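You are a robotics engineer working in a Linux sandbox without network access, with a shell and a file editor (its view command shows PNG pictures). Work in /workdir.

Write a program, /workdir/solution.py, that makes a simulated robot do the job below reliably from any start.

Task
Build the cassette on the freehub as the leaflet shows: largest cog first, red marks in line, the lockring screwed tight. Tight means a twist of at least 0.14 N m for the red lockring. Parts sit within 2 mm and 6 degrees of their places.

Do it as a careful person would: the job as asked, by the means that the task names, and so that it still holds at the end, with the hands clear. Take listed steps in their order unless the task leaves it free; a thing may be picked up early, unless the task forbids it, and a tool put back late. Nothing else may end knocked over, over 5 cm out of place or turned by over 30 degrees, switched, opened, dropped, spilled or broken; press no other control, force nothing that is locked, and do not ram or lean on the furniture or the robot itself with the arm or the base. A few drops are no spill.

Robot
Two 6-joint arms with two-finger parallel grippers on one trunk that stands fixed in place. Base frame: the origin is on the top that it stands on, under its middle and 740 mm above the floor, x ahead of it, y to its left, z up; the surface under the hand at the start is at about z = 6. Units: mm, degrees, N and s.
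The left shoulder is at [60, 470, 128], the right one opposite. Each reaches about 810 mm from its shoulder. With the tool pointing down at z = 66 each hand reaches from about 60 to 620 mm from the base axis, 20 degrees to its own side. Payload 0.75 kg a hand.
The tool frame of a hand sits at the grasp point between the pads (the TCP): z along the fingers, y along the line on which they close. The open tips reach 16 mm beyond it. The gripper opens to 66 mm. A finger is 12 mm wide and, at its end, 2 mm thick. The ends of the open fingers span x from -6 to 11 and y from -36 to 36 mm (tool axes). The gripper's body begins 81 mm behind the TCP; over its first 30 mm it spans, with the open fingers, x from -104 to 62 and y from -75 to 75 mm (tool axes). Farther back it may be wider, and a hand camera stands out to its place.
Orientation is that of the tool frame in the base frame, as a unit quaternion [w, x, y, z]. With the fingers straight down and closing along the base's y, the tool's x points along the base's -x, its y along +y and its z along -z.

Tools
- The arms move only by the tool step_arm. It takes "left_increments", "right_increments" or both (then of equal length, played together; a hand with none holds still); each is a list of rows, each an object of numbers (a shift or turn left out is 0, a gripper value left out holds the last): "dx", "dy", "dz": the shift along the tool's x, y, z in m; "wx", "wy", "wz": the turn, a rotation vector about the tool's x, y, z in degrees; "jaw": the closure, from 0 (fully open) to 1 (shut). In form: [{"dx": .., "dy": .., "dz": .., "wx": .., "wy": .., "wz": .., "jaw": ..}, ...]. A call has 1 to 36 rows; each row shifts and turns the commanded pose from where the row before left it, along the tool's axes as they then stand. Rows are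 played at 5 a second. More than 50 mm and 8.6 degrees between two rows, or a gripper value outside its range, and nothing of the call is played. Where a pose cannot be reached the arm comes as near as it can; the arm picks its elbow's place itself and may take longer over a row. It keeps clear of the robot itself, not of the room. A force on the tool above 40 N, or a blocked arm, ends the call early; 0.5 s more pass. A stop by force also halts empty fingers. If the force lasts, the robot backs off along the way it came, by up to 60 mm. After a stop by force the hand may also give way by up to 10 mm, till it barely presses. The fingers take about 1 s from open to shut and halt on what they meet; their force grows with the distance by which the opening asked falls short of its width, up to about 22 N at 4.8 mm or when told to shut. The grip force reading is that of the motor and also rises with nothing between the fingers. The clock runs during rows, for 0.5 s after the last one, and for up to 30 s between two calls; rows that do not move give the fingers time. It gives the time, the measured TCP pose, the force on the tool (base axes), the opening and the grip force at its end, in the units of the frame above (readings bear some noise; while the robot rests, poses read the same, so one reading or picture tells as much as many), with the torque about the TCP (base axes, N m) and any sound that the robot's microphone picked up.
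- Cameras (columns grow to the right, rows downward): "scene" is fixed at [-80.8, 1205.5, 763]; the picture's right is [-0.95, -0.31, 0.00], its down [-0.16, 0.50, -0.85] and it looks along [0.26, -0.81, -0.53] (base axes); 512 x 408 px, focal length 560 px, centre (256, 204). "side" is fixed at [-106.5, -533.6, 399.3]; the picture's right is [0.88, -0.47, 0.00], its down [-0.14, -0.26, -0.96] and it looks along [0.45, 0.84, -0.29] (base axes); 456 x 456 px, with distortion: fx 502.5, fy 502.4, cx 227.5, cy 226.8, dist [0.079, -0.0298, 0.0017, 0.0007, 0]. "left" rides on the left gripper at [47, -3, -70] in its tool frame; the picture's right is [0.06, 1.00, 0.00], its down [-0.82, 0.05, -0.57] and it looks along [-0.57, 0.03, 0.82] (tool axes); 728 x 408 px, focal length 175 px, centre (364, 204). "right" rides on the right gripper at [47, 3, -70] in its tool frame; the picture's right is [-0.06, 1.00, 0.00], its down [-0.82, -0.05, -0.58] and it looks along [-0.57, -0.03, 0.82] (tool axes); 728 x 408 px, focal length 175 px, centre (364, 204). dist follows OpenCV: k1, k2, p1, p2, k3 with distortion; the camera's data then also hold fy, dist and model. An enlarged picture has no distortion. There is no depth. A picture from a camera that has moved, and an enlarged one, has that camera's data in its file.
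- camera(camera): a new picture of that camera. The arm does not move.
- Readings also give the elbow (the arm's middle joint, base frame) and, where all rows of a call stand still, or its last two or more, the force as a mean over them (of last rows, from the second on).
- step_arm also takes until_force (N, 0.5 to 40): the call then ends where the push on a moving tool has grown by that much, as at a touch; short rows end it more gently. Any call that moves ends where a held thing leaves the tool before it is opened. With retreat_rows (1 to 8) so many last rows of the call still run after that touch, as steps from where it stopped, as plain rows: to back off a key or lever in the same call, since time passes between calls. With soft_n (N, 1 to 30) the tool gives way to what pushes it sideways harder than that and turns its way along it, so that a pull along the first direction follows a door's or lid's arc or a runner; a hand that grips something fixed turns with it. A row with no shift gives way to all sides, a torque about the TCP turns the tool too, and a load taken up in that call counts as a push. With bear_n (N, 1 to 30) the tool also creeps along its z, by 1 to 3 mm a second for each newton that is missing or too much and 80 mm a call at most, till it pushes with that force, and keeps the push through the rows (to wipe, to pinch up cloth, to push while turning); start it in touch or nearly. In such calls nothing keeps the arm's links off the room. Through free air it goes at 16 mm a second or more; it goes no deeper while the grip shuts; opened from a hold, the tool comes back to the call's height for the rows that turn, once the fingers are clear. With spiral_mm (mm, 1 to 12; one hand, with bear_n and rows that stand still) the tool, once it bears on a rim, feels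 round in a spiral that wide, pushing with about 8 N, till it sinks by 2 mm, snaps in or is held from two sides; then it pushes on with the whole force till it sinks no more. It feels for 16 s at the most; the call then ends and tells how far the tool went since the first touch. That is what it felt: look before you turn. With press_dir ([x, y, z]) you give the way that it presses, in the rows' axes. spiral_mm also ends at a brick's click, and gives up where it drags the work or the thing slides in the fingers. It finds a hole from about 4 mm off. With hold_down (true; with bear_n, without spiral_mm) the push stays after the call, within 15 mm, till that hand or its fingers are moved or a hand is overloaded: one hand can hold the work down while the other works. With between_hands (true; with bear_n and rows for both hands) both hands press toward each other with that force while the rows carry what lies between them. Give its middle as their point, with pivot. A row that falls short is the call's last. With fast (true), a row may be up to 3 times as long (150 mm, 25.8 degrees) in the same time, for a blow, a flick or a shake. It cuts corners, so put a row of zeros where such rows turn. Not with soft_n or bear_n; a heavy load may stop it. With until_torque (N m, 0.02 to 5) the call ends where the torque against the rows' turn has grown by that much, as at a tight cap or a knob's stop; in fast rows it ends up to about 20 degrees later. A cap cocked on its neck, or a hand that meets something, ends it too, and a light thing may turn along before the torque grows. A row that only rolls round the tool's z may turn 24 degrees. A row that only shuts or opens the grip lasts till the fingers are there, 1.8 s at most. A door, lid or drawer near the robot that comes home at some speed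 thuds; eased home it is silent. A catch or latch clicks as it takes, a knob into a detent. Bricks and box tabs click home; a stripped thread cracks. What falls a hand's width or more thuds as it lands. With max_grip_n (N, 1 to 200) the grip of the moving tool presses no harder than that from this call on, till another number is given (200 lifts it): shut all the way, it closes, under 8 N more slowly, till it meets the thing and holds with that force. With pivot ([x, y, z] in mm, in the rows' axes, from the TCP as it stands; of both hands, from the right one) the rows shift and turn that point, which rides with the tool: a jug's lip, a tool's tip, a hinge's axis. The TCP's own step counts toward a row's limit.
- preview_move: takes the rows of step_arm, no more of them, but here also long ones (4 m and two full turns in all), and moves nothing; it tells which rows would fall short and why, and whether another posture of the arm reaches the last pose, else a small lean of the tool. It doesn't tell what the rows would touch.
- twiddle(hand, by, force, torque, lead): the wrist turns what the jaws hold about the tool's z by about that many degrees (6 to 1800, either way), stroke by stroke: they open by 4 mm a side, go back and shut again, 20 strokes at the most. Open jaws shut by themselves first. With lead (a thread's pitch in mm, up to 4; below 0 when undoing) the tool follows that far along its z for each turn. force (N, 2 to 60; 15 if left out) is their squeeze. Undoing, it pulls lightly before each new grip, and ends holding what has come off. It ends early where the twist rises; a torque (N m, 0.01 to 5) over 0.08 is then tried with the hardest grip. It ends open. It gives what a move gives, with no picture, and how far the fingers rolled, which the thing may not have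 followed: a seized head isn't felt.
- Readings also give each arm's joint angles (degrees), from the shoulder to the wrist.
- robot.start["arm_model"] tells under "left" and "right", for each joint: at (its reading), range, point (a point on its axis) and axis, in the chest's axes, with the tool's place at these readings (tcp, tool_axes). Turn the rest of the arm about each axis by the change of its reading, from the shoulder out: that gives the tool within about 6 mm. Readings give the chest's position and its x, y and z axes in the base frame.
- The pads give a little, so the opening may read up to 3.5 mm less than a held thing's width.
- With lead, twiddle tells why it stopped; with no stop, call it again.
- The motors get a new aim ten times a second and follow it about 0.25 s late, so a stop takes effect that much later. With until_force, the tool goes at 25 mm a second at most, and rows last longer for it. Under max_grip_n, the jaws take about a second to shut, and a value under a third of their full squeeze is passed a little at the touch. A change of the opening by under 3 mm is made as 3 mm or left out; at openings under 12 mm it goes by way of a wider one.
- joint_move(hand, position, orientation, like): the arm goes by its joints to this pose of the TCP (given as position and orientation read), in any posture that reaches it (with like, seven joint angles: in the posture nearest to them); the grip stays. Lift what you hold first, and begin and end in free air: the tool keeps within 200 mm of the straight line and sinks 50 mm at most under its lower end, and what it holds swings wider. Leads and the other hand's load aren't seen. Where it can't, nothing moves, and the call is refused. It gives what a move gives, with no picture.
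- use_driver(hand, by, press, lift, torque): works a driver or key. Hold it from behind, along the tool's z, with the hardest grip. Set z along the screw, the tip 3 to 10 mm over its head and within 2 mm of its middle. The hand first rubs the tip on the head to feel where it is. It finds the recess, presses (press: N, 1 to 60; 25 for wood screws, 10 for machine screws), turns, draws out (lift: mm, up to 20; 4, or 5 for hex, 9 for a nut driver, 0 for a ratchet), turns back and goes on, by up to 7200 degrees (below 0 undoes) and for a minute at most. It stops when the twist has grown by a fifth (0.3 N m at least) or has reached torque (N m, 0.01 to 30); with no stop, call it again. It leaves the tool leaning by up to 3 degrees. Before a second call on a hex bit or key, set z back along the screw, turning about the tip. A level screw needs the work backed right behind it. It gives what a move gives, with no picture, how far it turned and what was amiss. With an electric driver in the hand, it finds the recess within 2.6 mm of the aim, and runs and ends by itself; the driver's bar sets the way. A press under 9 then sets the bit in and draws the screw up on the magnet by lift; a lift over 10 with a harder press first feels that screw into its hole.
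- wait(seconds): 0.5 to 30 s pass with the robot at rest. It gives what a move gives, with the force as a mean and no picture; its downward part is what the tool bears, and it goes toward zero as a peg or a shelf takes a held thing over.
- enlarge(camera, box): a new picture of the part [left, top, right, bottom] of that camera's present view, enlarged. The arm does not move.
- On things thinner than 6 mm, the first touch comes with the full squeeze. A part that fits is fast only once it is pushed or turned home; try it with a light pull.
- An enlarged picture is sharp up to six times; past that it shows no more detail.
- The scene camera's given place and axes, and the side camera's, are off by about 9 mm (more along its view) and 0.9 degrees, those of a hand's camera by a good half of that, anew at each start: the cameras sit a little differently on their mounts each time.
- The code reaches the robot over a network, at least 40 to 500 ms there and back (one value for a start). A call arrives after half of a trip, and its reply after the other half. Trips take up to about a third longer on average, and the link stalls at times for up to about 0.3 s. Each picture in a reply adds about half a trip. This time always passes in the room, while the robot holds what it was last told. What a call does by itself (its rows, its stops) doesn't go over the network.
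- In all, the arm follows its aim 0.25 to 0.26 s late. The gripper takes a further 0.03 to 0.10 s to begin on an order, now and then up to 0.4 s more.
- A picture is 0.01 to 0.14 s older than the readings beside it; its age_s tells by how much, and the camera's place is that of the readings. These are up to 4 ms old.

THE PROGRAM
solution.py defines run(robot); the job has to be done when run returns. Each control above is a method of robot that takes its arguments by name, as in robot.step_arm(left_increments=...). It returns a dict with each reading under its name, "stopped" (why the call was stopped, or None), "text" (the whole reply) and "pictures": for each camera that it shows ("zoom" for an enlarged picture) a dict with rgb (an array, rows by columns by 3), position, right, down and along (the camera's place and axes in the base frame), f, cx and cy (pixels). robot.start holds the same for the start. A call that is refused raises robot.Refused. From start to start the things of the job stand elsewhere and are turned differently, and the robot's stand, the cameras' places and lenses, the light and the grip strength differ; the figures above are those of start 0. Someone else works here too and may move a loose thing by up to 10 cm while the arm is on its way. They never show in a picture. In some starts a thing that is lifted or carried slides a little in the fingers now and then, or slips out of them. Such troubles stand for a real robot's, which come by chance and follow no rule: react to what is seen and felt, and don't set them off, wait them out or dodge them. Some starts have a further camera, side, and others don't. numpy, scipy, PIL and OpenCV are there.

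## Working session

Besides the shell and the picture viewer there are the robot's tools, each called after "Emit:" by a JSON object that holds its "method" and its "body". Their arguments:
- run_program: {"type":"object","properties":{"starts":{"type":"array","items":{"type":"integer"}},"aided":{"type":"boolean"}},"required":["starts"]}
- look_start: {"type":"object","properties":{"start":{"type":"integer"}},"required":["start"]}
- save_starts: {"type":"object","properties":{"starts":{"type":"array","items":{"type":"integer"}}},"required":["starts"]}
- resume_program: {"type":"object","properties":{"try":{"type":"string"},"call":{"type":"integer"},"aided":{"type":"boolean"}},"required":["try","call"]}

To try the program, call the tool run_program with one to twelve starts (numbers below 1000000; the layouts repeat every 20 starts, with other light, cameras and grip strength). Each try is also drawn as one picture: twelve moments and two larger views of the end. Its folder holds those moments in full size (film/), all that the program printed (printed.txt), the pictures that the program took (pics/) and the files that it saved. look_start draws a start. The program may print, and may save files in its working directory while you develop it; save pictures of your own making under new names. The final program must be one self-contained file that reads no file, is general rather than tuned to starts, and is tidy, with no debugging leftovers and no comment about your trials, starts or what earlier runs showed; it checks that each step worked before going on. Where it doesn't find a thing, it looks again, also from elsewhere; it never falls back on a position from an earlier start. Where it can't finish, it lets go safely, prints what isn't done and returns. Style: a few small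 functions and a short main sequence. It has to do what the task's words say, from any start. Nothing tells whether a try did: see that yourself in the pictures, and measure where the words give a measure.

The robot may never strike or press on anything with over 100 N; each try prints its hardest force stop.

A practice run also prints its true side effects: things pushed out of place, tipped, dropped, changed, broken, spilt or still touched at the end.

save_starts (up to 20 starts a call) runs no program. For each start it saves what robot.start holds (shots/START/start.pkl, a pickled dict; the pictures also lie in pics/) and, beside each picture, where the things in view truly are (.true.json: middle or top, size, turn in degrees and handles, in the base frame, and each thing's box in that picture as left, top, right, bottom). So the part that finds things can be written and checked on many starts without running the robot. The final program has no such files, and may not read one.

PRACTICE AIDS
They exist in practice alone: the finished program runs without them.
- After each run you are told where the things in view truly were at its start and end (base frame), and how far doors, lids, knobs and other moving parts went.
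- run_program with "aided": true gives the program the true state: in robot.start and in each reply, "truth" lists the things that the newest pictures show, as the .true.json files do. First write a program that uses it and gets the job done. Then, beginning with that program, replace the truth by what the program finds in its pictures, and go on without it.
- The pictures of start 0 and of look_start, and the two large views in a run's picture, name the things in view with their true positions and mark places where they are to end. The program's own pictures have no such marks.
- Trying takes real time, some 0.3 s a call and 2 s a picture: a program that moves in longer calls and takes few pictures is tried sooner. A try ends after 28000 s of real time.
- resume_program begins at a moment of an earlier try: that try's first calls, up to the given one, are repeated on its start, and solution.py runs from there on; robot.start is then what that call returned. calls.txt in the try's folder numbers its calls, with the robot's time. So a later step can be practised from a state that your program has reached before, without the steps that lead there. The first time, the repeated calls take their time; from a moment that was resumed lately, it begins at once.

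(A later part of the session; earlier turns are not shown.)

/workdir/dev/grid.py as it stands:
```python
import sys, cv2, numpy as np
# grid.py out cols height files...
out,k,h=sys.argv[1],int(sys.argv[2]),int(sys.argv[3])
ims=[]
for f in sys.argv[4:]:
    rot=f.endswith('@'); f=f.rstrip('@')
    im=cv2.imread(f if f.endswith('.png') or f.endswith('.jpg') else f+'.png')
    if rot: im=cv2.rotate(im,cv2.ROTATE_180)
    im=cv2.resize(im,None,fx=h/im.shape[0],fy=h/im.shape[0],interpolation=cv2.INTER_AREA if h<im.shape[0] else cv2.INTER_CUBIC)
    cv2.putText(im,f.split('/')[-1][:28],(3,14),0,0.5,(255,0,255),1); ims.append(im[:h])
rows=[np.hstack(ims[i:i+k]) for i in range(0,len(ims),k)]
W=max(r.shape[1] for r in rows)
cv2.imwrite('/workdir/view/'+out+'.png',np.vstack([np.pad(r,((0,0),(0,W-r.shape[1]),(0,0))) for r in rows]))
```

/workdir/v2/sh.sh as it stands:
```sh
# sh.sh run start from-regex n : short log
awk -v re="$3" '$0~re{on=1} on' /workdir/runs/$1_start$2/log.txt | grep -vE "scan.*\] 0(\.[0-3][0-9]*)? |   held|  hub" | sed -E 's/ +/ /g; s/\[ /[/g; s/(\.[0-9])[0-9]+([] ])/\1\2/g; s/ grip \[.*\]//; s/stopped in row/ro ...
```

Emit:
{"method": "run_program", "body": {"starts": [8,1,0,2,3,4]}}

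```text
start 8: the program ran to its end; ended at 468 s after 303 calls; force stops 0; side effects: none; picture: runs/055_start8/film.png
truly, at the start (base frame, mm): gold base shim middle [245.0, 30.0, 21.0], turned -90.0 degrees; nineteen-tooth cog middle [195.0, 355.0, 21.0], turned -98.0 degrees; black cog spacer middle [175.0, 100.0, 21.0], turned -90.0 degrees; eighteen-tooth cog middle [405.0, 145.0, 21.0], turned -91.0 degrees; black cog spacer middle [175.0, 30.0, 21.0], turned -90.0 degrees; seventeen-tooth cog middle [300.0, 465.0, 21.0], turned -84.0 degrees; black cog spacer middle [175.0, -40.0, 21.0], turned -90.0 degrees; sixteen-tooth cog middle [405.0, 355.0, 21.0], turned -94.0 degrees; black cog spacer middle [245.0, 100.0, 21.0], turned -90.0 degrees; fifteen-tooth cog middle [405.0, 45.0, 21.0], turned -87.0 degrees; black cog spacer middle [245.0, -40.0, 21.0], turned -90.0 degrees; fourteen-tooth cog middle [405.0, 465.0, 21.0], turned -97.0 degrees; black cog spacer middle [315.0, 100.0, 21.0], turned -90.0 degrees; thirteen-tooth cog middle [195.0, 465.0, 21.0], turned -90.0 degrees; black cog spacer middle [315.0, 30.0, 21.0], turned -90.0 degrees; twelve-tooth cog middle [300.0, 355.0, 21.0], turned -83.0 degrees
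truly, at the end (base frame, mm): gold base shim middle [245.0, 30.0, 21.0], turned -90.0 degrees; nineteen-tooth cog middle [195.0, 355.0, 21.0], turned -98.0 degrees; black cog spacer middle [175.0, 100.0, 21.0], turned -90.0 degrees; eighteen-tooth cog middle [405.0, 145.0, 21.0], turned -91.0 degrees; black cog spacer middle [175.0, 30.0, 21.0], turned -90.0 degrees; seventeen-tooth cog middle [300.0, 465.0, 21.0], turned -84.0 degrees; black cog spacer middle [175.0, -40.0, 21.0], turned -90.0 degrees; sixteen-tooth cog middle [405.0, 355.0, 21.0], turned -94.0 degrees; black cog spacer middle [245.0, 100.0, 21.0], turned -90.0 degrees; fifteen-tooth cog middle [405.0, 45.0, 21.0], turned -87.0 degrees; black cog spacer middle [245.0, -40.0, 21.0], turned -90.0 degrees; fourteen-tooth cog middle [405.0, 465.0, 21.0], turned -97.0 degrees; black cog spacer middle [315.0, 100.0, 21.0], turned -90.0 degrees; thirteen-tooth cog middle [195.0, 465.0, 21.0], turned -90.0 degrees; black cog spacer middle [315.0, 30.0, 21.0], turned -90.0 degrees; twelve-tooth cog middle [300.0, 355.0, 21.0], turned -83.0 degrees
11-tooth cog 0 blank False [405.13 251.12  20.41   0.52   0.27  -6.3 ] depot [ 87.3  109.45  -3.46]
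11-tooth cog 1 blank True [ 92.79 102.73   1.84  -1.05   0.22  68.96] depot [ 87.3  109.45  -3.46]
11-tooth cog 2 blank False [ 91.61 103.72   2.01  -1.07   0.34  68.83] depot [ 87.3  109.45  -3.46]
11-tooth cog 3 blank False [ 92.11 103.98   2.14  -0.9    0.14  68.91] depot [ 87.3  109.45  -3.46]
11-tooth cog 4 blank True [ 91.14 103.45   1.99  -1.09   0.44  68.63] depot [ 87.3  109.45  -3.46]
11-tooth cog 5 blank True [ 91.45 103.37   2.04  -1.28   0.31  68.65] depot [ 87.3  109.45  -3.46]

start 1: the program ran to its end; ended at 355 s after 203 calls; force stops 0; side effects: none; picture: runs/055_start1/film.png
truly, at the start (base frame, mm): gold base shim middle [295.0, -20.0, 21.0], turned -90.0 degrees; nineteen-tooth cog middle [245.0, 305.0, 21.0], turned -98.0 degrees; black cog spacer middle [225.0, 50.0, 21.0], turned -90.0 degrees; eighteen-tooth cog middle [455.0, 95.0, 21.0], turned -91.0 degrees; black cog spacer middle [225.0, -20.0, 21.0], turned -90.0 degrees; seventeen-tooth cog middle [350.0, 415.0, 21.0], turned -84.0 degrees; black cog spacer middle [225.0, -90.0, 21.0], turned -90.0 degrees; sixteen-tooth cog middle [455.0, 305.0, 21.0], turned -94.0 degrees; black cog spacer middle [295.0, 50.0, 21.0], turned -90.0 degrees; fifteen-tooth cog middle [455.0, -5.0, 21.0], turned -87.0 degrees; black cog spacer middle [295.0, -90.0, 21.0], turned -90.0 degrees; fourteen-tooth cog middle [455.0, 415.0, 21.0], turned -97.0 degrees; black cog spacer middle [365.0, 50.0, 21.0], turned -90.0 degrees; thirteen-tooth cog middle [245.0, 415.0, 21.0], turned -90.0 degrees; black cog spacer middle [365.0, -20.0, 21.0], turned -90.0 degrees; twelve-tooth cog middle [350.0, 305.0, 21.0], turned -83.0 degrees
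truly, at the end (base frame, mm): gold base shim middle [295.0, -20.0, 21.0], turned -90.0 degrees; nineteen-tooth cog middle [245.0, 305.0, 21.0], turned -98.0 degrees; black cog spacer middle [225.0, 50.0, 21.0], turned -90.0 degrees; eighteen-tooth cog middle [130.0, 38.0, 1.0], turned -20.0 degrees; black cog spacer middle [225.0, -20.0, 21.0], turned -90.0 degrees; seventeen-tooth cog middle [350.0, 415.0, 21.0], turned -84.0 degrees; black cog spacer middle [225.0, -90.0, 21.0], turned -90.0 degrees; sixteen-tooth cog middle [455.0, 305.0, 21.0], turned -94.0 degrees; black cog spacer middle [295.0, 50.0, 21.0], turned -90.0 degrees; fifteen-tooth cog middle [455.0, -5.0, 21.0], turned -87.0 degrees; black cog spacer middle [295.0, -90.0, 21.0], turned -90.0 degrees; fourteen-tooth cog middle [455.0, 415.0, 21.0], turned -97.0 degrees; black cog spacer middle [365.0, 50.0, 21.0], turned -90.0 degrees; thirteen-tooth cog middle [245.0, 415.0, 21.0], turned -90.0 degrees; black cog spacer middle [365.0, -20.0, 21.0], turned -90.0 degrees; twelve-tooth cog middle [350.0, 305.0, 21.0], turned -83.0 degrees
18-tooth cog 1 blank False [437.76  82.39  22.28  13.01 -13.64  -2.11] depot [135.54  35.05  -4.88]
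18-tooth cog 2 blank True [128.06  49.58   6.34   1.46  -1.3   72.14] depot [135.54  35.05  -4.88]
FAILED the way of the right hand is blocked
The right hand may not be clear: the way of the right hand is blocked

start 0: the program ran to its end; ended at 465 s after 312 calls; force stops 0; side effects: none; picture: runs/055_start0/film.png
truly, at the start (base frame, mm): gold base shim middle [295.0, 30.0, 21.0], turned -90.0 degrees; nineteen-tooth cog middle [245.0, 355.0, 21.0], turned -98.0 degrees; black cog spacer middle [225.0, 100.0, 21.0], turned -90.0 degrees; eighteen-tooth cog middle [455.0, 145.0, 21.0], turned -91.0 degrees; black cog spacer middle [225.0, 30.0, 21.0], turned -90.0 degrees; seventeen-tooth cog middle [350.0, 465.0, 21.0], turned -84.0 degrees; black cog spacer middle [225.0, -40.0, 21.0], turned -90.0 degrees; sixteen-tooth cog middle [455.0, 355.0, 21.0], turned -94.0 degrees; black cog spacer middle [295.0, 100.0, 21.0], turned -90.0 degrees; fifteen-tooth cog middle [455.0, 45.0, 21.0], turned -87.0 degrees; black cog spacer middle [295.0, -40.0, 21.0], turned -90.0 degrees; fourteen-tooth cog middle [455.0, 465.0, 21.0], turned -97.0 degrees; black cog spacer middle [365.0, 100.0, 21.0], turned -90.0 degrees; thirteen-tooth cog middle [245.0, 465.0, 21.0], turned -90.0 degrees; black cog spacer middle [365.0, 30.0, 21.0], turned -90.0 degrees; twelve-tooth cog middle [350.0, 355.0, 21.0], turned -83.0 degrees
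truly, at the end (base frame, mm): gold base shim middle [295.0, 30.0, 21.0], turned -90.0 degrees; nineteen-tooth cog middle [245.0, 355.0, 21.0], turned -98.0 degrees; black cog spacer middle [225.0, 100.0, 21.0], turned -90.0 degrees; eighteen-tooth cog middle [455.0, 145.0, 21.0], turned -91.0 degrees; black cog spacer middle [225.0, 30.0, 21.0], turned -90.0 degrees; seventeen-tooth cog middle [350.0, 465.0, 21.0], turned -84.0 degrees; black cog spacer middle [225.0, -40.0, 21.0], turned -90.0 degrees; sixteen-tooth cog middle [455.0, 355.0, 21.0], turned -94.0 degrees; black cog spacer middle [295.0, 100.0, 21.0], turned -90.0 degrees; fifteen-tooth cog middle [455.0, 45.0, 21.0], turned -87.0 degrees; black cog spacer middle [295.0, -40.0, 21.0], turned -90.0 degrees; fourteen-tooth cog middle [455.0, 465.0, 21.0], turned -97.0 degrees; black cog spacer middle [365.0, 100.0, 21.0], turned -90.0 degrees; thirteen-tooth cog middle [149.0, 31.0, 1.0], turned 2.0 degrees; black cog spacer middle [365.0, 30.0, 21.0], turned -90.0 degrees; twelve-tooth cog middle [350.0, 355.0, 21.0], turned -83.0 degrees
13-tooth cog 0 blank False [243.93 461.87  20.19  -1.46  -0.69   2.83] depot [143.06  34.74  -2.38]
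13-tooth cog 1 blank True [151.06  40.67   5.26   0.46  -1.07  79.17] depot [143.06  34.74  -2.38]
13-tooth cog 2 blank False [152.68  40.02   5.21   0.45  -1.06  79.7 ] depot [143.06  34.74  -2.38]
13-tooth cog 3 blank False [152.71  39.5    5.01   0.5   -0.98  79.7 ] depot [143.06  34.74  -2.38]
13-tooth cog 4 blank True [151.97  39.57   5.14   0.46  -0.99  80.66] depot [143.06  34.74  -2.38]
13-tooth cog 5 blank True [152.31  39.21   4.93   0.39  -1.21  80.68] depot [143.06  34.74  -2.38]

start 2: the program ran to its end; ended at 649 s after 337 calls; force stops 0; side effects: none; picture: runs/055_start2/film.png
truly, at the start (base frame, mm): gold base shim middle [295.0, 30.0, 21.0], turned -90.0 degrees; nineteen-tooth cog middle [245.0, 355.0, 21.0], turned -98.0 degrees; black cog spacer middle [225.0, 100.0, 21.0], turned -90.0 degrees; eighteen-tooth cog middle [455.0, 145.0, 21.0], turned -91.0 degrees; black cog spacer middle [225.0, 30.0, 21.0], turned -90.0 degrees; seventeen-tooth cog middle [350.0, 465.0, 21.0], turned -84.0 degrees; black cog spacer middle [225.0, -40.0, 21.0], turned -90.0 degrees; sixteen-tooth cog middle [455.0, 355.0, 21.0], turned -94.0 degrees; black cog spacer middle [295.0, 100.0, 21.0], turned -90.0 degrees; fifteen-tooth cog middle [455.0, 45.0, 21.0], turned -87.0 degrees; black cog spacer middle [295.0, -40.0, 21.0], turned -90.0 degrees; fourteen-tooth cog middle [455.0, 465.0, 21.0], turned -97.0 degrees; black cog spacer middle [365.0, 100.0, 21.0], turned -90.0 degrees; thirteen-tooth cog middle [245.0, 465.0, 21.0], turned -90.0 degrees; black cog spacer middle [365.0, 30.0, 21.0], turned -90.0 degrees; twelve-tooth cog middle [350.0, 355.0, 21.0], turned -83.0 degrees
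truly, at the end (base frame, mm): gold base shim middle [295.0, 30.0, 21.0], turned -90.0 degrees; nineteen-tooth cog middle [245.0, 355.0, 21.0], turned -98.0 degrees; black cog spacer middle [225.0, 100.0, 21.0], turned -90.0 degrees; eighteen-tooth cog middle [455.0, 145.0, 21.0], turned -91.0 degrees; black cog spacer middle [225.0, 30.0, 21.0], turned -90.0 degrees; seventeen-tooth cog middle [350.0, 465.0, 21.0], turned -84.0 degrees; black cog spacer middle [225.0, -40.0, 21.0], turned -90.0 degrees; sixteen-tooth cog middle [455.0, 355.0, 21.0], turned -94.0 degrees; black cog spacer middle [295.0, 100.0, 21.0], turned -90.0 degrees; fifteen-tooth cog middle [455.0, 45.0, 21.0], turned -87.0 degrees; black cog spacer middle [295.0, -40.0, 21.0], turned -90.0 degrees; fourteen-tooth cog middle [455.0, 465.0, 21.0], turned -97.0 degrees; black cog spacer middle [365.0, 100.0, 21.0], turned -90.0 degrees; thirteen-tooth cog middle [136.0, 54.0, 1.0], turned -10.0 degrees; black cog spacer middle [365.0, 30.0, 21.0], turned -90.0 degrees; twelve-tooth cog middle [350.0, 355.0, 21.0], turned -83.0 degrees
13-tooth cog 0 blank False [246.36 461.28  20.23  -0.45  -2.31  -0.26] depot [129.75  52.57   1.6 ]
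13-tooth cog 1 blank True [131.43  59.84   5.06   1.49  -0.21  81.28] depot [129.75  52.57   1.6 ]
13-tooth cog 2 blank False [130.77  58.32   5.5    1.44  -0.27  80.48] depot [129.75  52.57   1.6 ]
13-tooth cog 3 blank True [131.84  56.75   4.94   1.44  -0.31  78.76] depot [129.75  52.57   1.6 ]
13-tooth cog 4 blank True [132.11  56.76   5.01   1.32  -0.26  78.71] depot [129.75  52.57   1.6 ]
13-tooth cog 5 blank False [130.49  56.34   5.31   1.57  -0.05  79.53] depot [129.75  52.57   1.6 ]

start 3: the program ran to its end; ended at 630 s after 323 calls; force stops 0; side effects: none; picture: runs/055_start3/film.png
truly, at the start (base frame, mm): gold base shim middle [295.0, -20.0, 21.0], turned -90.0 degrees; nineteen-tooth cog middle [245.0, 305.0, 21.0], turned -98.0 degrees; black cog spacer middle [225.0, 50.0, 21.0], turned -90.0 degrees; eighteen-tooth cog middle [455.0, 95.0, 21.0], turned -91.0 degrees; black cog spacer middle [225.0, -20.0, 21.0], turned -90.0 degrees; seventeen-tooth cog middle [350.0, 415.0, 21.0], turned -84.0 degrees; black cog spacer middle [225.0, -90.0, 21.0], turned -90.0 degrees; sixteen-tooth cog middle [455.0, 305.0, 21.0], turned -94.0 degrees; black cog spacer middle [295.0, 50.0, 21.0], turned -90.0 degrees; fifteen-tooth cog middle [455.0, -5.0, 21.0], turned -87.0 degrees; black cog spacer middle [295.0, -90.0, 21.0], turned -90.0 degrees; fourteen-tooth cog middle [455.0, 415.0, 21.0], turned -97.0 degrees; black cog spacer middle [365.0, 50.0, 21.0], turned -90.0 degrees; thirteen-tooth cog middle [245.0, 415.0, 21.0], turned -90.0 degrees; black cog spacer middle [365.0, -20.0, 21.0], turned -90.0 degrees; twelve-tooth cog middle [350.0, 305.0, 21.0], turned -83.0 degrees
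truly, at the end (base frame, mm): gold base shim middle [295.0, -20.0, 21.0], turned -90.0 degrees; nineteen-tooth cog middle [245.0, 305.0, 21.0], turned -98.0 degrees; black cog spacer middle [225.0, 50.0, 21.0], turned -90.0 degrees; eighteen-tooth cog middle [455.0, 95.0, 21.0], turned -91.0 degrees; black cog spacer middle [225.0, -20.0, 21.0], turned -90.0 degrees; seventeen-tooth cog middle [350.0, 415.0, 21.0], turned -84.0 degrees; black cog spacer middle [225.0, -90.0, 21.0], turned -90.0 degrees; sixteen-tooth cog middle [455.0, 305.0, 21.0], turned -94.0 degrees; black cog spacer middle [295.0, 50.0, 21.0], turned -90.0 degrees; fifteen-tooth cog middle [455.0, -5.0, 21.0], turned -87.0 degrees; black cog spacer middle [295.0, -90.0, 21.0], turned -90.0 degrees; fourteen-tooth cog middle [455.0, 415.0, 21.0], turned -97.0 degrees; black cog spacer middle [365.0, 50.0, 21.0], turned -90.0 degrees; thirteen-tooth cog middle [245.0, 415.0, 21.0], turned -90.0 degrees; black cog spacer middle [365.0, -20.0, 21.0], turned -90.0 degrees; twelve-tooth cog middle [350.0, 305.0, 21.0], turned -83.0 degrees
11-tooth cog 0 blank False [453.47 196.02  20.91  -0.16  -1.23  -2.85] depot [128.56  55.44  -3.49]
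11-tooth cog 1 blank True [117.67  57.57   1.1    0.79   0.45  78.43] depot [128.56  55.44  -3.49]
11-tooth cog 2 blank False [116.28  56.43   0.98   1.     0.11  79.21] depot [128.56  55.44  -3.49]
11-tooth cog 3 blank True [118.27  55.77   1.3    0.97   0.52  79.66] depot [128.56  55.44  -3.49]
11-tooth cog 4 blank True [117.44  56.01   0.87   0.97   0.64  79.7 ] depot [128.56  55.44  -3.49]
11-tooth cog 5 blank False [117.51  55.11   1.09   1.13   0.25  79.02] depot [128.56  55.44  -3.49]

start 4: the program ran to its end; ended at 369 s after 240 calls; force stops 0; side effects: none; picture: runs/055_start4/film.png
truly, at the start (base frame, mm): gold base shim middle [295.0, 30.0, 21.0], turned -90.0 degrees; nineteen-tooth cog middle [245.0, 355.0, 21.0], turned -98.0 degrees; black cog spacer middle [225.0, 100.0, 21.0], turned -90.0 degrees; eighteen-tooth cog middle [455.0, 145.0, 21.0], turned -91.0 degrees; black cog spacer middle [225.0, 30.0, 21.0], turned -90.0 degrees; seventeen-tooth cog middle [350.0, 465.0, 21.0], turned -84.0 degrees; black cog spacer middle [225.0, -40.0, 21.0], turned -90.0 degrees; sixteen-tooth cog middle [455.0, 355.0, 21.0], turned -94.0 degrees; black cog spacer middle [295.0, 100.0, 21.0], turned -90.0 degrees; fifteen-tooth cog middle [455.0, 45.0, 21.0], turned -87.0 degrees; black cog spacer middle [295.0, -40.0, 21.0], turned -90.0 degrees; fourteen-tooth cog middle [455.0, 465.0, 21.0], turned -97.0 degrees; black cog spacer middle [365.0, 100.0, 21.0], turned -90.0 degrees; thirteen-tooth cog middle [245.0, 465.0, 21.0], turned -90.0 degrees; black cog spacer middle [365.0, 30.0, 21.0], turned -90.0 degrees; twelve-tooth cog middle [350.0, 355.0, 21.0], turned -83.0 degrees
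truly, at the end (base frame, mm): gold base shim middle [295.0, 30.0, 21.0], turned -90.0 degrees; nineteen-tooth cog middle [245.0, 355.0, 21.0], turned -98.0 degrees; black cog spacer middle [225.0, 100.0, 21.0], turned -90.0 degrees; eighteen-tooth cog middle [128.0, 57.0, 10.0], turned -11.0 degrees; black cog spacer middle [225.0, 30.0, 21.0], turned -90.0 degrees; seventeen-tooth cog middle [350.0, 465.0, 21.0], turned -84.0 degrees; black cog spacer middle [225.0, -40.0, 21.0], turned -90.0 degrees; sixteen-tooth cog middle [455.0, 355.0, 21.0], turned -94.0 degrees; black cog spacer middle [295.0, 100.0, 21.0], turned -90.0 degrees; fifteen-tooth cog middle [455.0, 45.0, 21.0], turned -87.0 degrees; black cog spacer middle [295.0, -40.0, 21.0], turned -90.0 degrees; fourteen-tooth cog middle [455.0, 465.0, 21.0], turned -97.0 degrees; black cog spacer middle [365.0, 100.0, 21.0], turned -90.0 degrees; thirteen-tooth cog middle [245.0, 465.0, 21.0], turned -90.0 degrees; black cog spacer middle [365.0, 30.0, 21.0], turned -90.0 degrees; twelve-tooth cog middle [350.0, 355.0, 21.0], turned -83.0 degrees
18-tooth cog 1 blank False [441.17 128.5   20.68  16.   -12.29  -0.92] depot [131.64  47.66  -0.88]
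18-tooth cog 2 blank True [128.32  62.    13.73   4.95  14.7    4.23] depot [131.64  47.66  -0.88]
18-tooth cog 3 blank True [128.27  70.2   12.59  -0.83  13.67   2.22] depot [131.64  47.66  -0.88]
FAILED the way of the right hand is blocked
The right hand may not be clear: the way of the right hand is blocked
```

```bash
cd /workdir; for s in 1 4; do echo == $s; sh v2/sh.sh 055 $s 'cog [0-9] |  down|^ down|lifted|no grip|facing|taken|STOP|LAG|RENEW|REFUS|PREV|set down' 300 | grep -vE 'stock|red ' | cut -c1-150; done; for s in 8 0 2 3; do echo == $s; sh v2/sh.sh 055 $s 'down|lifted|no grip|facing|taken|STOP|LAG|RENEW|REFUS|PREV' 300 | grep -vE 'stock|red |set down|taken|down 6 ' | cut -c1-70; done; python dev/grid.py v 3 420 $(ls runs/055_start1/film/* | tail -1) $(ls runs/055_start4/film/* | tail -1) $(ls runs/055_start4/*found* | sed -n 4p)
```

```text
== 1
18-tooth cog 0 80.8 19 
 found [453.8 100.0 23.9 -0.8 -0.4 -1.2] 1.0 #3
 under [-0.5 -0.0 -0.9 -0.1 0.0 -0.1] 
18-tooth cog 1 123.5 43 
 found [437.7 82.3 22.2 13.0 -13.6 -2.1] 0.9 #4
 near [437.4 86.3 18.3 14.1 -13.2 -1.1] 1.0 
 near [437.2 86.3 18.2 14.1 -13.2 -0.9] 0.9 #5
 down 6.0 [-0.2 -0.4 -0.3] [-0.3 0.1 3.2] 
 lifted [-0.3 -26.4 6.0 -0.7 -0.1 -58.8] 0.8 21.1 #6
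 facing [-12.2 27.3 6.8 -1.6 -4.8 8.0] 0.8 [49.2, 12.6, 0.0, 120.7, 129.2, 57.7, -51.6] [40.7, -1.7,
 near [254.6 -6.3 220.1 67.2 -80.0 70.9] 0.7 
 near [255.4 -6.5 219.6 67.3 -79.9 70.9] 0.7 #8
 down 6 [0.5 0.4 0.4] [-5.4 -6. 2.5] 
 taken 21.8 21.1 [-4.5 -5.6 -0.2] [-2.3 2.4 2.9] 
 set down [135.1 37.3 5.1 0.4 -0.5 75.0] [-2.1 -8.4 15.5] 21.8 
18-tooth cog 2 199.3 88 
 found [128.0 49.5 6.3 1.4 -1.3 72.1] 1.0 #9
 near [128.8 48.7 4.1 1.6 -1.5 72.7] 1.0 
 near [128.8 48.3 4.1 1.4 -1.5 72.7] 0.9 #10
 down 2.8 [0.4 0.4 -1.4] [-1.8 7.6 15.4] 
 lifted [-0.0 -27.0 1.6 -0.2 0.0 68.8] 0.9 20.7 #11
 facing [-15.0 30.5 6.5 4.5 -4.5 -117.8] 0.8 [48.8, 12.4, 0.0, 122.0, 129.1, 58.7, -51.8] [40.2, -1.
 near [251.5 -6.8 219.0 93.9 21.5 -22.4] 0.6 
 near [252.4 -6.4 218.9 93.7 21.5 -22.4] 0.6 #13
 down 6 [0.0 0.3 -0.1] [-4.6 -8.4 1.6] 
 taken 21.5 20.4 [-3. -6.8 3.1] [-5.4 6.1 1.2] 
 set down [136.5 37.8 5.8 0.2 -1.1 75.5] [-2. -12.8 18.8] 21.5 
 LAG right [109.3 -221. 86.3 -2.2 9.7 111.9 ] [190.7 -109. 173.7 144.0 96.6 -1.2] [4.3 14.2 1.9] 
 LAG right [115.3 -200.8 61.7 -0.0 11.4 111.7 ] [184.7 -129.2 198.3 142.7 95.8 -3.9] [0.8 1.3 4.6] 
 LAG right [122.7 -181.8 36.7 2. 13.2 111.6] [177.3 -148.2 223.3 141.5 94.8 -6.5 ] [1. 2.3 5.6] 
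 LAG right [130.2 -163.9 11.1 4.3 15.1 111.7] [169.8 -166.1 248.9 140.3 93.4 -9.3] [0.1 1.9 5.7] 
 LAG right [137. -147.3 -16.2 6.4 16.9 111.5] [163. -182.7 276.2 139.0 92.4 -11.9] [-0.7 0.9 5.9] 
 LAG right [144.1 -132.1 -44.9 8.1 18.4 111.4] [155.9 -197.9 304.9 137.9 91.5 -13.8] [1.1 1.3 5.8] 
 REFUSED 
== 4
18-tooth cog 0 74.7 19 
 found [453.4 145.7 21.8 -0.1 -0.2 -2.8] 1.0 #3
 under [0.0 -0.7 -0.6 -0.0 0.1 -0.1] 
18-tooth cog 1 111.8 41 
 found [441.1 128.5 20.6 16. -12.2 -0.9] 1.0 #4
 near [441.2 130.1 19.2 16.5 -11.5 -0.8] 0.9 
 near [441.3 130.2 19.2 16.5 -11.3 -0.7 ] 0.9 #5
 down 6.0 [-0.1 -0.9 -0.4] [-12.2 16.4 0.1] 
 lifted [0.4 27.1 5.1 -0.4 -0.6 -31.1] 0.9 20.5 #6
 facing [7.4 -14.5 9.3 -4.5 -4.3 -0.4] 0.9 [48.6, 6.1, 0.0, 116.8, 121.5, 51.4, -43.5] [39.9, 0.0, 0
 near [294.7 -11.2 232.0 68.3 -73.9 62.7] 0.6 
 near [294.6 -11.3 230.7 68.2 -73.8 62.3] 0.5 #8
 down 6 [1.4 0.2 0.8] [-1.5 -1.8 4.2] 
 taken 20.5 20.5 [0. 0.8 4.6] [3. -1.6 3.2] 
 set down [131.3 51.7 20.9 0.4 -1.6 75.4] [-1.1 -17.7 1.2] 20.5 
18-tooth cog 2 188.7 93 
 found [128.3 62. 13.7 4.9 14.7 4.2] 1.0 #9
 near [127.2 59.7 14.8 4.1 14.8 4.1] 0.9 
 near [127.2 59.3 14.5 4.2 14.8 4.1] 0.9 #10
 down 6.0 [-6.4 -2.3 -0.5] [1.9 7.3 7.1] 
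 no grip 29.4 
18-tooth cog 3 251.7 115 
 found [128.2 70.2 12.5 -0.8 13.6 2.2] 1.0 #11
 near [128.9 67.9 13.6 -1.6 13.6 2.2] 1.0 
 near [129.3 68. 14.0 -1.7 13.5 2.1] 0.9 #12
 down 6.0 [0.1 -0.5 0.3] [-1.5 5.9 2.2] 
 lifted [-0.0 26.5 6.3 -0.2 -0.0 0.0] 0.9 21.1 #13
 facing [6.9 -18.1 10.2 1.6 -6.7 -111.3] 0.9 [48.5, 6.7, 0.0, 116.5, 122.2, 51.4, -43.8] [40.9, -0.3
 near [298.6 -11.6 232.5 93.6 14.7 -19.8] 0.5 #15
 near [298.5 -11.5 231.8 93.5 14.6 -19.8 ] 0.6 #16
 down 6 [0.3 0.6 -1.2] [-2.9 -1.7 -0.8] 
 taken 22.0 21.1 [-2.5 -3.4 0.4] [-0.7 1. 4.2] 
 set down [133.5 48.9 9.3 -0.2 -1.2 74.8] [0.4 5.7 0.9] 21.5 
 LAG right [111.5 -231.3 83.5 9.2 -0.4 116.1] [188.5 -98.7 176.5 -151.5 -93.7 6.4] [4.7 14.5 1.4] 
 LAG right [118.6 -210.3 60.5 11.6 1.6 115.8] [181.4 -119.7 199.5 152.6 94.8 -9.7] [1.5 2.5 4.2] 
 LAG right [124.7 -191.4 37.1 13.8 3.5 115.4] [175.3 -138.6 222.9 150.8 94.3 -12.4] [1.4 2.8 5.8] 
 LAG right [130.5 -174.3 11.5 15.7 5.3 114.9 ] [169.5 -155.7 248.5 149.1 93.9 -14.8] [1.3 0.4 4.4] 
 LAG right [135.9 -157.7 -15.6 17.7 6.8 114.5] [164.1 -172.3 275.6 147.7 93.3 -17.4 ] [0.3 1.6 5. ] 
 LAG right [140.9 -141.7 -43.5 19.6 8.6 113.9] [159.1 -188.3 303.5 145.9 92.9 -19.7 ] [0. 0.8 5.2] 
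== 8
 down 6.6 [-0. 0.2 0.1] [7.4 -3.4 -5.7] 
 lifted [0.1 0.0 6.9 0.3 0.1 -0.2] 0.6 46.0 #5
 facing [-0.5 -2.2 -12.1 3.9 -1.2 8.4] 0.8 [49.5, 8.2, 0.0, 118.3, 123
 near [282.8 11.8 228.6 67.7 -74.7 77.1] 0.6 
 near [283.1 12.1 228.3 68.3 -74.8 77.1] 0.5 #7
11-tooth cog 1 140.6 63 
 found [92.7 102.7 1.8 -1.0 0.2 68.9] 0.9 #8
 near [92.5 102.6 1.8 -0.8 1.1 68.7] 0.8 
 near [91.9 103.1 1.3 -0.6 0.9 68.7] 0.6 #9
 down 1.2 [0.3 1.0 -0.5] [0.2 0.2 15.9] 
 lifted [1.0 0.1 0.9 0.3 -0.1 0.0] 0.6 46.0 #10
 LAG left [71.4 -34.8 39.9 -29.5 -18.6 -21.3] [212. 51. 190.1 -40.7 15
 facing [-11.3 -2.0 -13.4 3.5 -2.5 7.2] 0.8 [48.8, 8.2, 0.0, 120.3, 12
 near [282.4 12.5 219.8 69.5 -74.3 76.4] 0.6 
 near [283.1 12.4 220.0 69.6 -74.7 76.0] 0.5 #12
11-tooth cog 2 246.9 118 
 found [91.6 103.7 2.0 -1.0 0.3 68.8] 0.9 #13
 near [90.1 103.3 1.8 -0.9 0.6 68.6] 0.7 
 near [90.8 103.0 1.9 -0.8 1.0 68.6] 0.7 #14
 down 1.3 [0.4 4.5 -0.4] [0.7 -3.3 14.3] 
 no grip 65.9 
11-tooth cog 3 315.4 147 
 found [92.1 103.9 2.1 -0.9 0.1 68.9] 0.9 #15
 near [91.1 104.3 1.4 -0.8 0.4 68.7] 0.7 
 near [91.1 104.4 1.3 -1. 0.4 68.7] 0.6 #16
 down 1.1 [-0.8 2.7 -0.6 ] [-1.3 4.4 16.8] 
 lifted [-0.1 0.0 0.7 0.0 -0.0 60.3] 0.6 46.0 #17
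 facing [-10.8 -2.1 -13.9 3.1 -2.7 12.2] 0.9 [48.5, 8.1, 0.0, 120.0, 1
 near [282.7 13.2 220.5 66.8 -78.7 79.3] 0.6 
 near [283.1 13.2 220.1 66.6 -78.7 79.2] 0.6 #19
11-tooth cog 4 391.9 205 
 found [91.1 103.4 1.9 -1.0 0.4 68.6] 0.9 #20
 near [90.9 103.1 1.8 -0.8 0.9 68.4] 0.7 
 near [90.8 103.5 1.5 -0.7 0.9 68.5 ] 0.6 #21
 down 1.3 [0.6 4.4 -0.4] [0.9 -1.5 16.1] 
 no grip 65.9 
11-tooth cog 5 457.3 231 
 found [91.4 103.3 2.0 -1.2 0.3 68.6] 0.9 #22
== 0
 down 6.9 [-0.3 -0.1 0.2] [9.1 0.3 -2.5] 
 lifted [-0.3 -0. 7.3 -1.4 -0.8 0.0] 0.6 54.3 #5
 facing [-21.2 7.7 1.6 -1.3 -1.9 -9.1] 0.9 [48.5, 8.8, 0.0, 117.8, 121
 near [272.1 -1.5 211.0 74.1 -64.1 60.9] 0.7 
 near [272.2 -1.7 211.3 74.1 -64.3 61.0] 0.6 #7
13-tooth cog 1 146.4 63 
 found [151.0 40.6 5.2 0.4 -1.0 79.1] 1.0 #8
 near [151.3 39.2 4.8 0.6 -0.8 79.3] 0.8 
 near [151.5 39.1 5.0 0.6 -0.9 79.3] 0.8 #9
 down 1.7 [-1.4 3.3 -0.8 ] [0.1 0.3 13.6] 
 lifted [3.3 0.0 1.1 0.1 -0.5 23.0] 0.8 54.3 #10
 facing [-22.4 10.6 1.4 -0.6 -3.0 -31.8] 0.8 [48.5, 8.3, 0.0, 120.3, 1
 near [269.4 -1.4 209.1 82.6 -47.1 43.4] 0.6 
 near [269.6 -1.7 209.8 82.6 -47.0 43.5] 0.6 #12
13-tooth cog 2 251.4 122 
 found [152.6 40.0 5.2 0.4 -1.0 79.7 ] 0.9 #13
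 near [152.8 38.1 5.0 0.6 -0.9 79.7] 0.8 
 near [152.7 38.2 5. 0.6 -1.0 79.7] 0.8 #14
 down 1.7 [-0.7 6.4 -1.0] [-0.9 3.9 12.1] 
 no grip 66.0 
13-tooth cog 3 314.5 150 
 found [152.7 39.5 5.0 0.5 -0.9 79.7 ] 0.9 #15
 near [152.3 38.6 5.3 0.4 -0.9 79.8] 0.9 
 near [152.5 38.3 4.8 0.4 -1.1 79.7] 0.8 #16
 down 1.2 [-0.6 -0.7 -0.4] [2.4 -4.6 12.6] 
 lifted [-1. 0.0 1.2 0.2 -0.1 70.1] 0.8 54.7 #17
 facing [-20.1 9.8 1.0 -1.7 -2.0 4.0] 0.9 [48.1, 8.3, 0.0, 119.6, 123.
 near [269.6 -1. 210.3 67.6 -74.0 70.0] 0.6 
 near [269.8 -0.6 210.2 67.6 -73.9 70.2] 0.6 #19
13-tooth cog 4 391.5 209 
 found [151.9 39.5 5.1 0.4 -0.9 80.6] 1.0 #20
 near [152.4 38.0 4.8 0.5 -0.7 80.8 ] 0.8 
 near [152.1 37.9 4.8 0.6 -0.9 80.8] 0.7 #21
 down 1.7 [-2.5 3.8 -1.1 ] [1.3 -4.8 14.1] 
 no grip 66.0 
13-tooth cog 5 454.3 238 
 found [152.3 39.2 4.9 0.3 -1.2 80.6] 1.0 #22
== 2
 down 6.6 [-0.1 0.9 0.5] [-1.8 0.3 -4.8] 
 lifted [-1.1 0.0 7.2 0.0 -2.7 -0.2] 0.7 54.1 #5
 facing [5.1 -17.4 17.1 -8.3 -1.4 -8.4] 0.8 [47.9, 11.1, 0.0, 118.0, 1
 near [294.8 -19.1 233.2 67.9 -67.0 56.2] 0.5 #7
 near [294.2 -19.1 233.3 67.8 -66.9 56.0] 0.6 #8
13-tooth cog 1 170.1 55 
 found [131.4 59.8 5.0 1.4 -0.2 81.2] 1.0 #9
 near [132.4 57.8 4.8 1.5 -0.4 81.4] 0.8 
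 near [132.3 57.6 4.7 1.5 -0.3 81.5] 0.8 #10
 down 1.3 [-0.4 3.7 -0.5] [-0.7 3.3 14.1] 
 lifted [3.4 0.0 1.2 0.0 -0.3 1.8 ] 0.8 54.1 #11
 LAG left [59.0 -17.5 42.9 -31.0 -24.8 -22.7] [222. 33.3 187.1 53.5 -1
 facing [-1.7 -16.1 17.8 -7.7 -2.5 -11.1] 0.8 [49.0, 9.8, 0.0, 121.4, 
 near [294.7 -19.9 226.3 69.4 -65.4 53.9] 0.6 
 near [294.0 -19.7 226.0 69.2 -65.2 53.7] 0.5 #13
13-tooth cog 2 295.6 113 
 found [130.7 58.3 5.5 1.4 -0.2 80.4] 1.0 #14
 near [131.8 56.8 4.8 1.5 -0.2 81.0] 0.9 
 near [131.9 56.5 4.6 1.3 -0.2 80.7] 0.7 #15
 down 1.4 [-0.4 2.8 -0.6 ] [0.7 3.8 14.5] 
 lifted [3.5 0.0 1.2 0.2 -0.8 0.2] 0.8 54.1 #16
 LAG left [60.4 -17.6 47.6 -32.4 -25.3 -22.4] [220.6 33.5 182.4 53.1 -
 facing [-0.7 -17.4 18.1 -7.6 -2.3 -9.2] 0.8 [48.8, 9.9, 0.0, 121.1, 1
 near [295.3 -19.8 227.2 68.5 -66.6 55.5] 0.6 
 near [295.0 -19.5 226.8 68.9 -66.9 55.1] 0.5 #18
13-tooth cog 3 433.8 176 
 found [131.8 56.7 4.9 1.4 -0.3 78.7] 1.0 #19
 near [132.9 55.4 4.6 1.4 -0.0 79.0] 0.8 
 near [133.0 55.3 4.4 1.5 -0.2 79.1] 0.8 #20
 down 1.4 [-1.0 6.5 -0.9] [1.2 -3.3 12.1] 
 no grip 66.0 
13-tooth cog 4 511.2 202 
 found [132.1 56.7 5.0 1.3 -0.2 78.7] 1.0 #21
 near [132.5 56.1 4.5 1.3 -0.4 78.9] 0.8 
 near [132.8 55.9 4.6 1.3 -0.4 79.0] 0.8 #22
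 down 1.2 [-1. 4.0 -0.7] [2.2 -3.5 14.8] 
 lifted [-0.5 0.0 1.0 0.1 -0.1 70.8] 0.8 54.1 #23
 facing [-1.5 -15.6 17.7 -7.1 -4.9 -52.6 ] 0.8 [48.8, 10.0, 0.0, 121.1
 near [293.8 -19.6 226.5 84.6 -35. 22.1] 0.6 
 near [293.8 -19.5 226.2 84.5 -34.9 22.1] 0.5 #25
13-tooth cog 5 604.8 258 
 found [130.4 56.3 5.3 1.5 -0.0 79.5] 0.9 #26
== 3
 down 6.5 [0.3 0.8 -0.1] [-9.7 6.1 1.2] 
 lifted [-0.4 0.0 6.4 0.2 -1.9 0.1] 0.6 46.2 #5
 facing [15.6 -23.1 11.6 -7.7 1.3 8.1] 0.7 [48.2, 10.7, 0.0, 118.0, 12
 near [299.9 -10.6 241.2 58.9 -77.2 69.4] 0.5 #7
 near [299.8 -11.0 240.3 58.7 -76.9 69.6] 0.6 #8
11-tooth cog 1 181.3 61 
 found [117.6 57.5 1.1 0.7 0.4 78.4] 0.9 #9
 near [118.5 57.2 0.7 0.7 0.4 78.5] 0.7 
 near [118.6 57.1 0.8 0.7 0.3 78.7 ] 0.6 #10
 down 1.4 [-1.3 1.0 -0.2] [-1. 6.9 16.3] 
 lifted [-1.4 0.0 0.7 -0.0 -0.1 79.1] 0.7 46.0 #11
 facing [12.9 -21.0 11.4 -7.2 -4.8 -71.0] 0.7 [48.4, 9.6, 0.0, 120.5, 
 near [298.6 -11.3 239.7 87.1 -20.3 8.6] 0.5 #13
 near [298.4 -11.7 239.5 87.2 -20.3 8.7] 0.6 #14
11-tooth cog 2 301.4 113 
 found [116.2 56.4 0.9 1. 0.1 79.2] 0.8 #15
 near [117.1 55.9 0.7 0.7 0.5 79.3] 0.6 
 near [117.2 55.9 0.6 0.7 0.4 79.3 ] 0.6 #16
 down 1.3 [-0.4 0.6 -0.4] [-2.4 2.5 16.8] 
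 lifted [-0.2 0.0 0.8 0.2 -0.1 80.2] 0.7 46.2 #17
 facing [13.4 -21.6 12.1 -6.9 -0.2 -6.6] 0.7 [48.8, 9.6, 0.0, 120.6, 1
 near [299.1 -12.4 240.9 66.2 -66.4 59.0] 0.6 
 near [298.6 -12.3 240.3 66.3 -66.6 59.1] 0.6 #19
11-tooth cog 3 415.7 161 
 found [118.2 55.7 1.3 0.9 0.5 79.6] 0.9 #20
 near [119.1 55.3 0.4 0.8 0.2 79.9] 0.7 
 near [119.1 55.2 0.6 0.8 0.4 79.9] 0.6 #21
 down 1.4 [-2.7 6.2 -1.6] [0.6 -3.1 15.6] 
 no grip 65.9 
11-tooth cog 4 487.5 184 
 found [117.4 56.0 0.8 0.9 0.6 79.7 ] 0.9 #22
 near [119.1 55.0 0.4 0.9 0.7 79.8] 0.6 
 near [119.5 55.1 0.3 0.9 0.5 79.9] 0.6 #23
 down 1.1 [-0.6 2.7 -0.9] [1. -1.2 16.6] 
 lifted [2.5 0.0 0.8 0.2 -1.4 3. ] 0.6 46.0 #24
 LAG left [66.7 -15.8 43.2 -31.9 -25.8 -24.0] [215.5 32.1 186.8 52.4 -
 LAG left [65.4 -29.9 20.5 -28.7 -21.8 -20.0] [216.8 46.2 209.5 44.2 -
 facing [5.6 -21.4 10.5 -6.9 3.8 69.1] 0.8 [48.3, 10.2, 0.0, 120.6, 12
 near [299.5 -11.6 232.4 13.5 -113.8 111.5 ] 0.6 
 near [299.4 -11.6 232.2 13.5 -114.2 111.0] 0.5 #26
11-tooth cog 5 583.0 242 
 found [117.5 55.1 1.0 1.1 0.2 79.0] 0.9 #27
```

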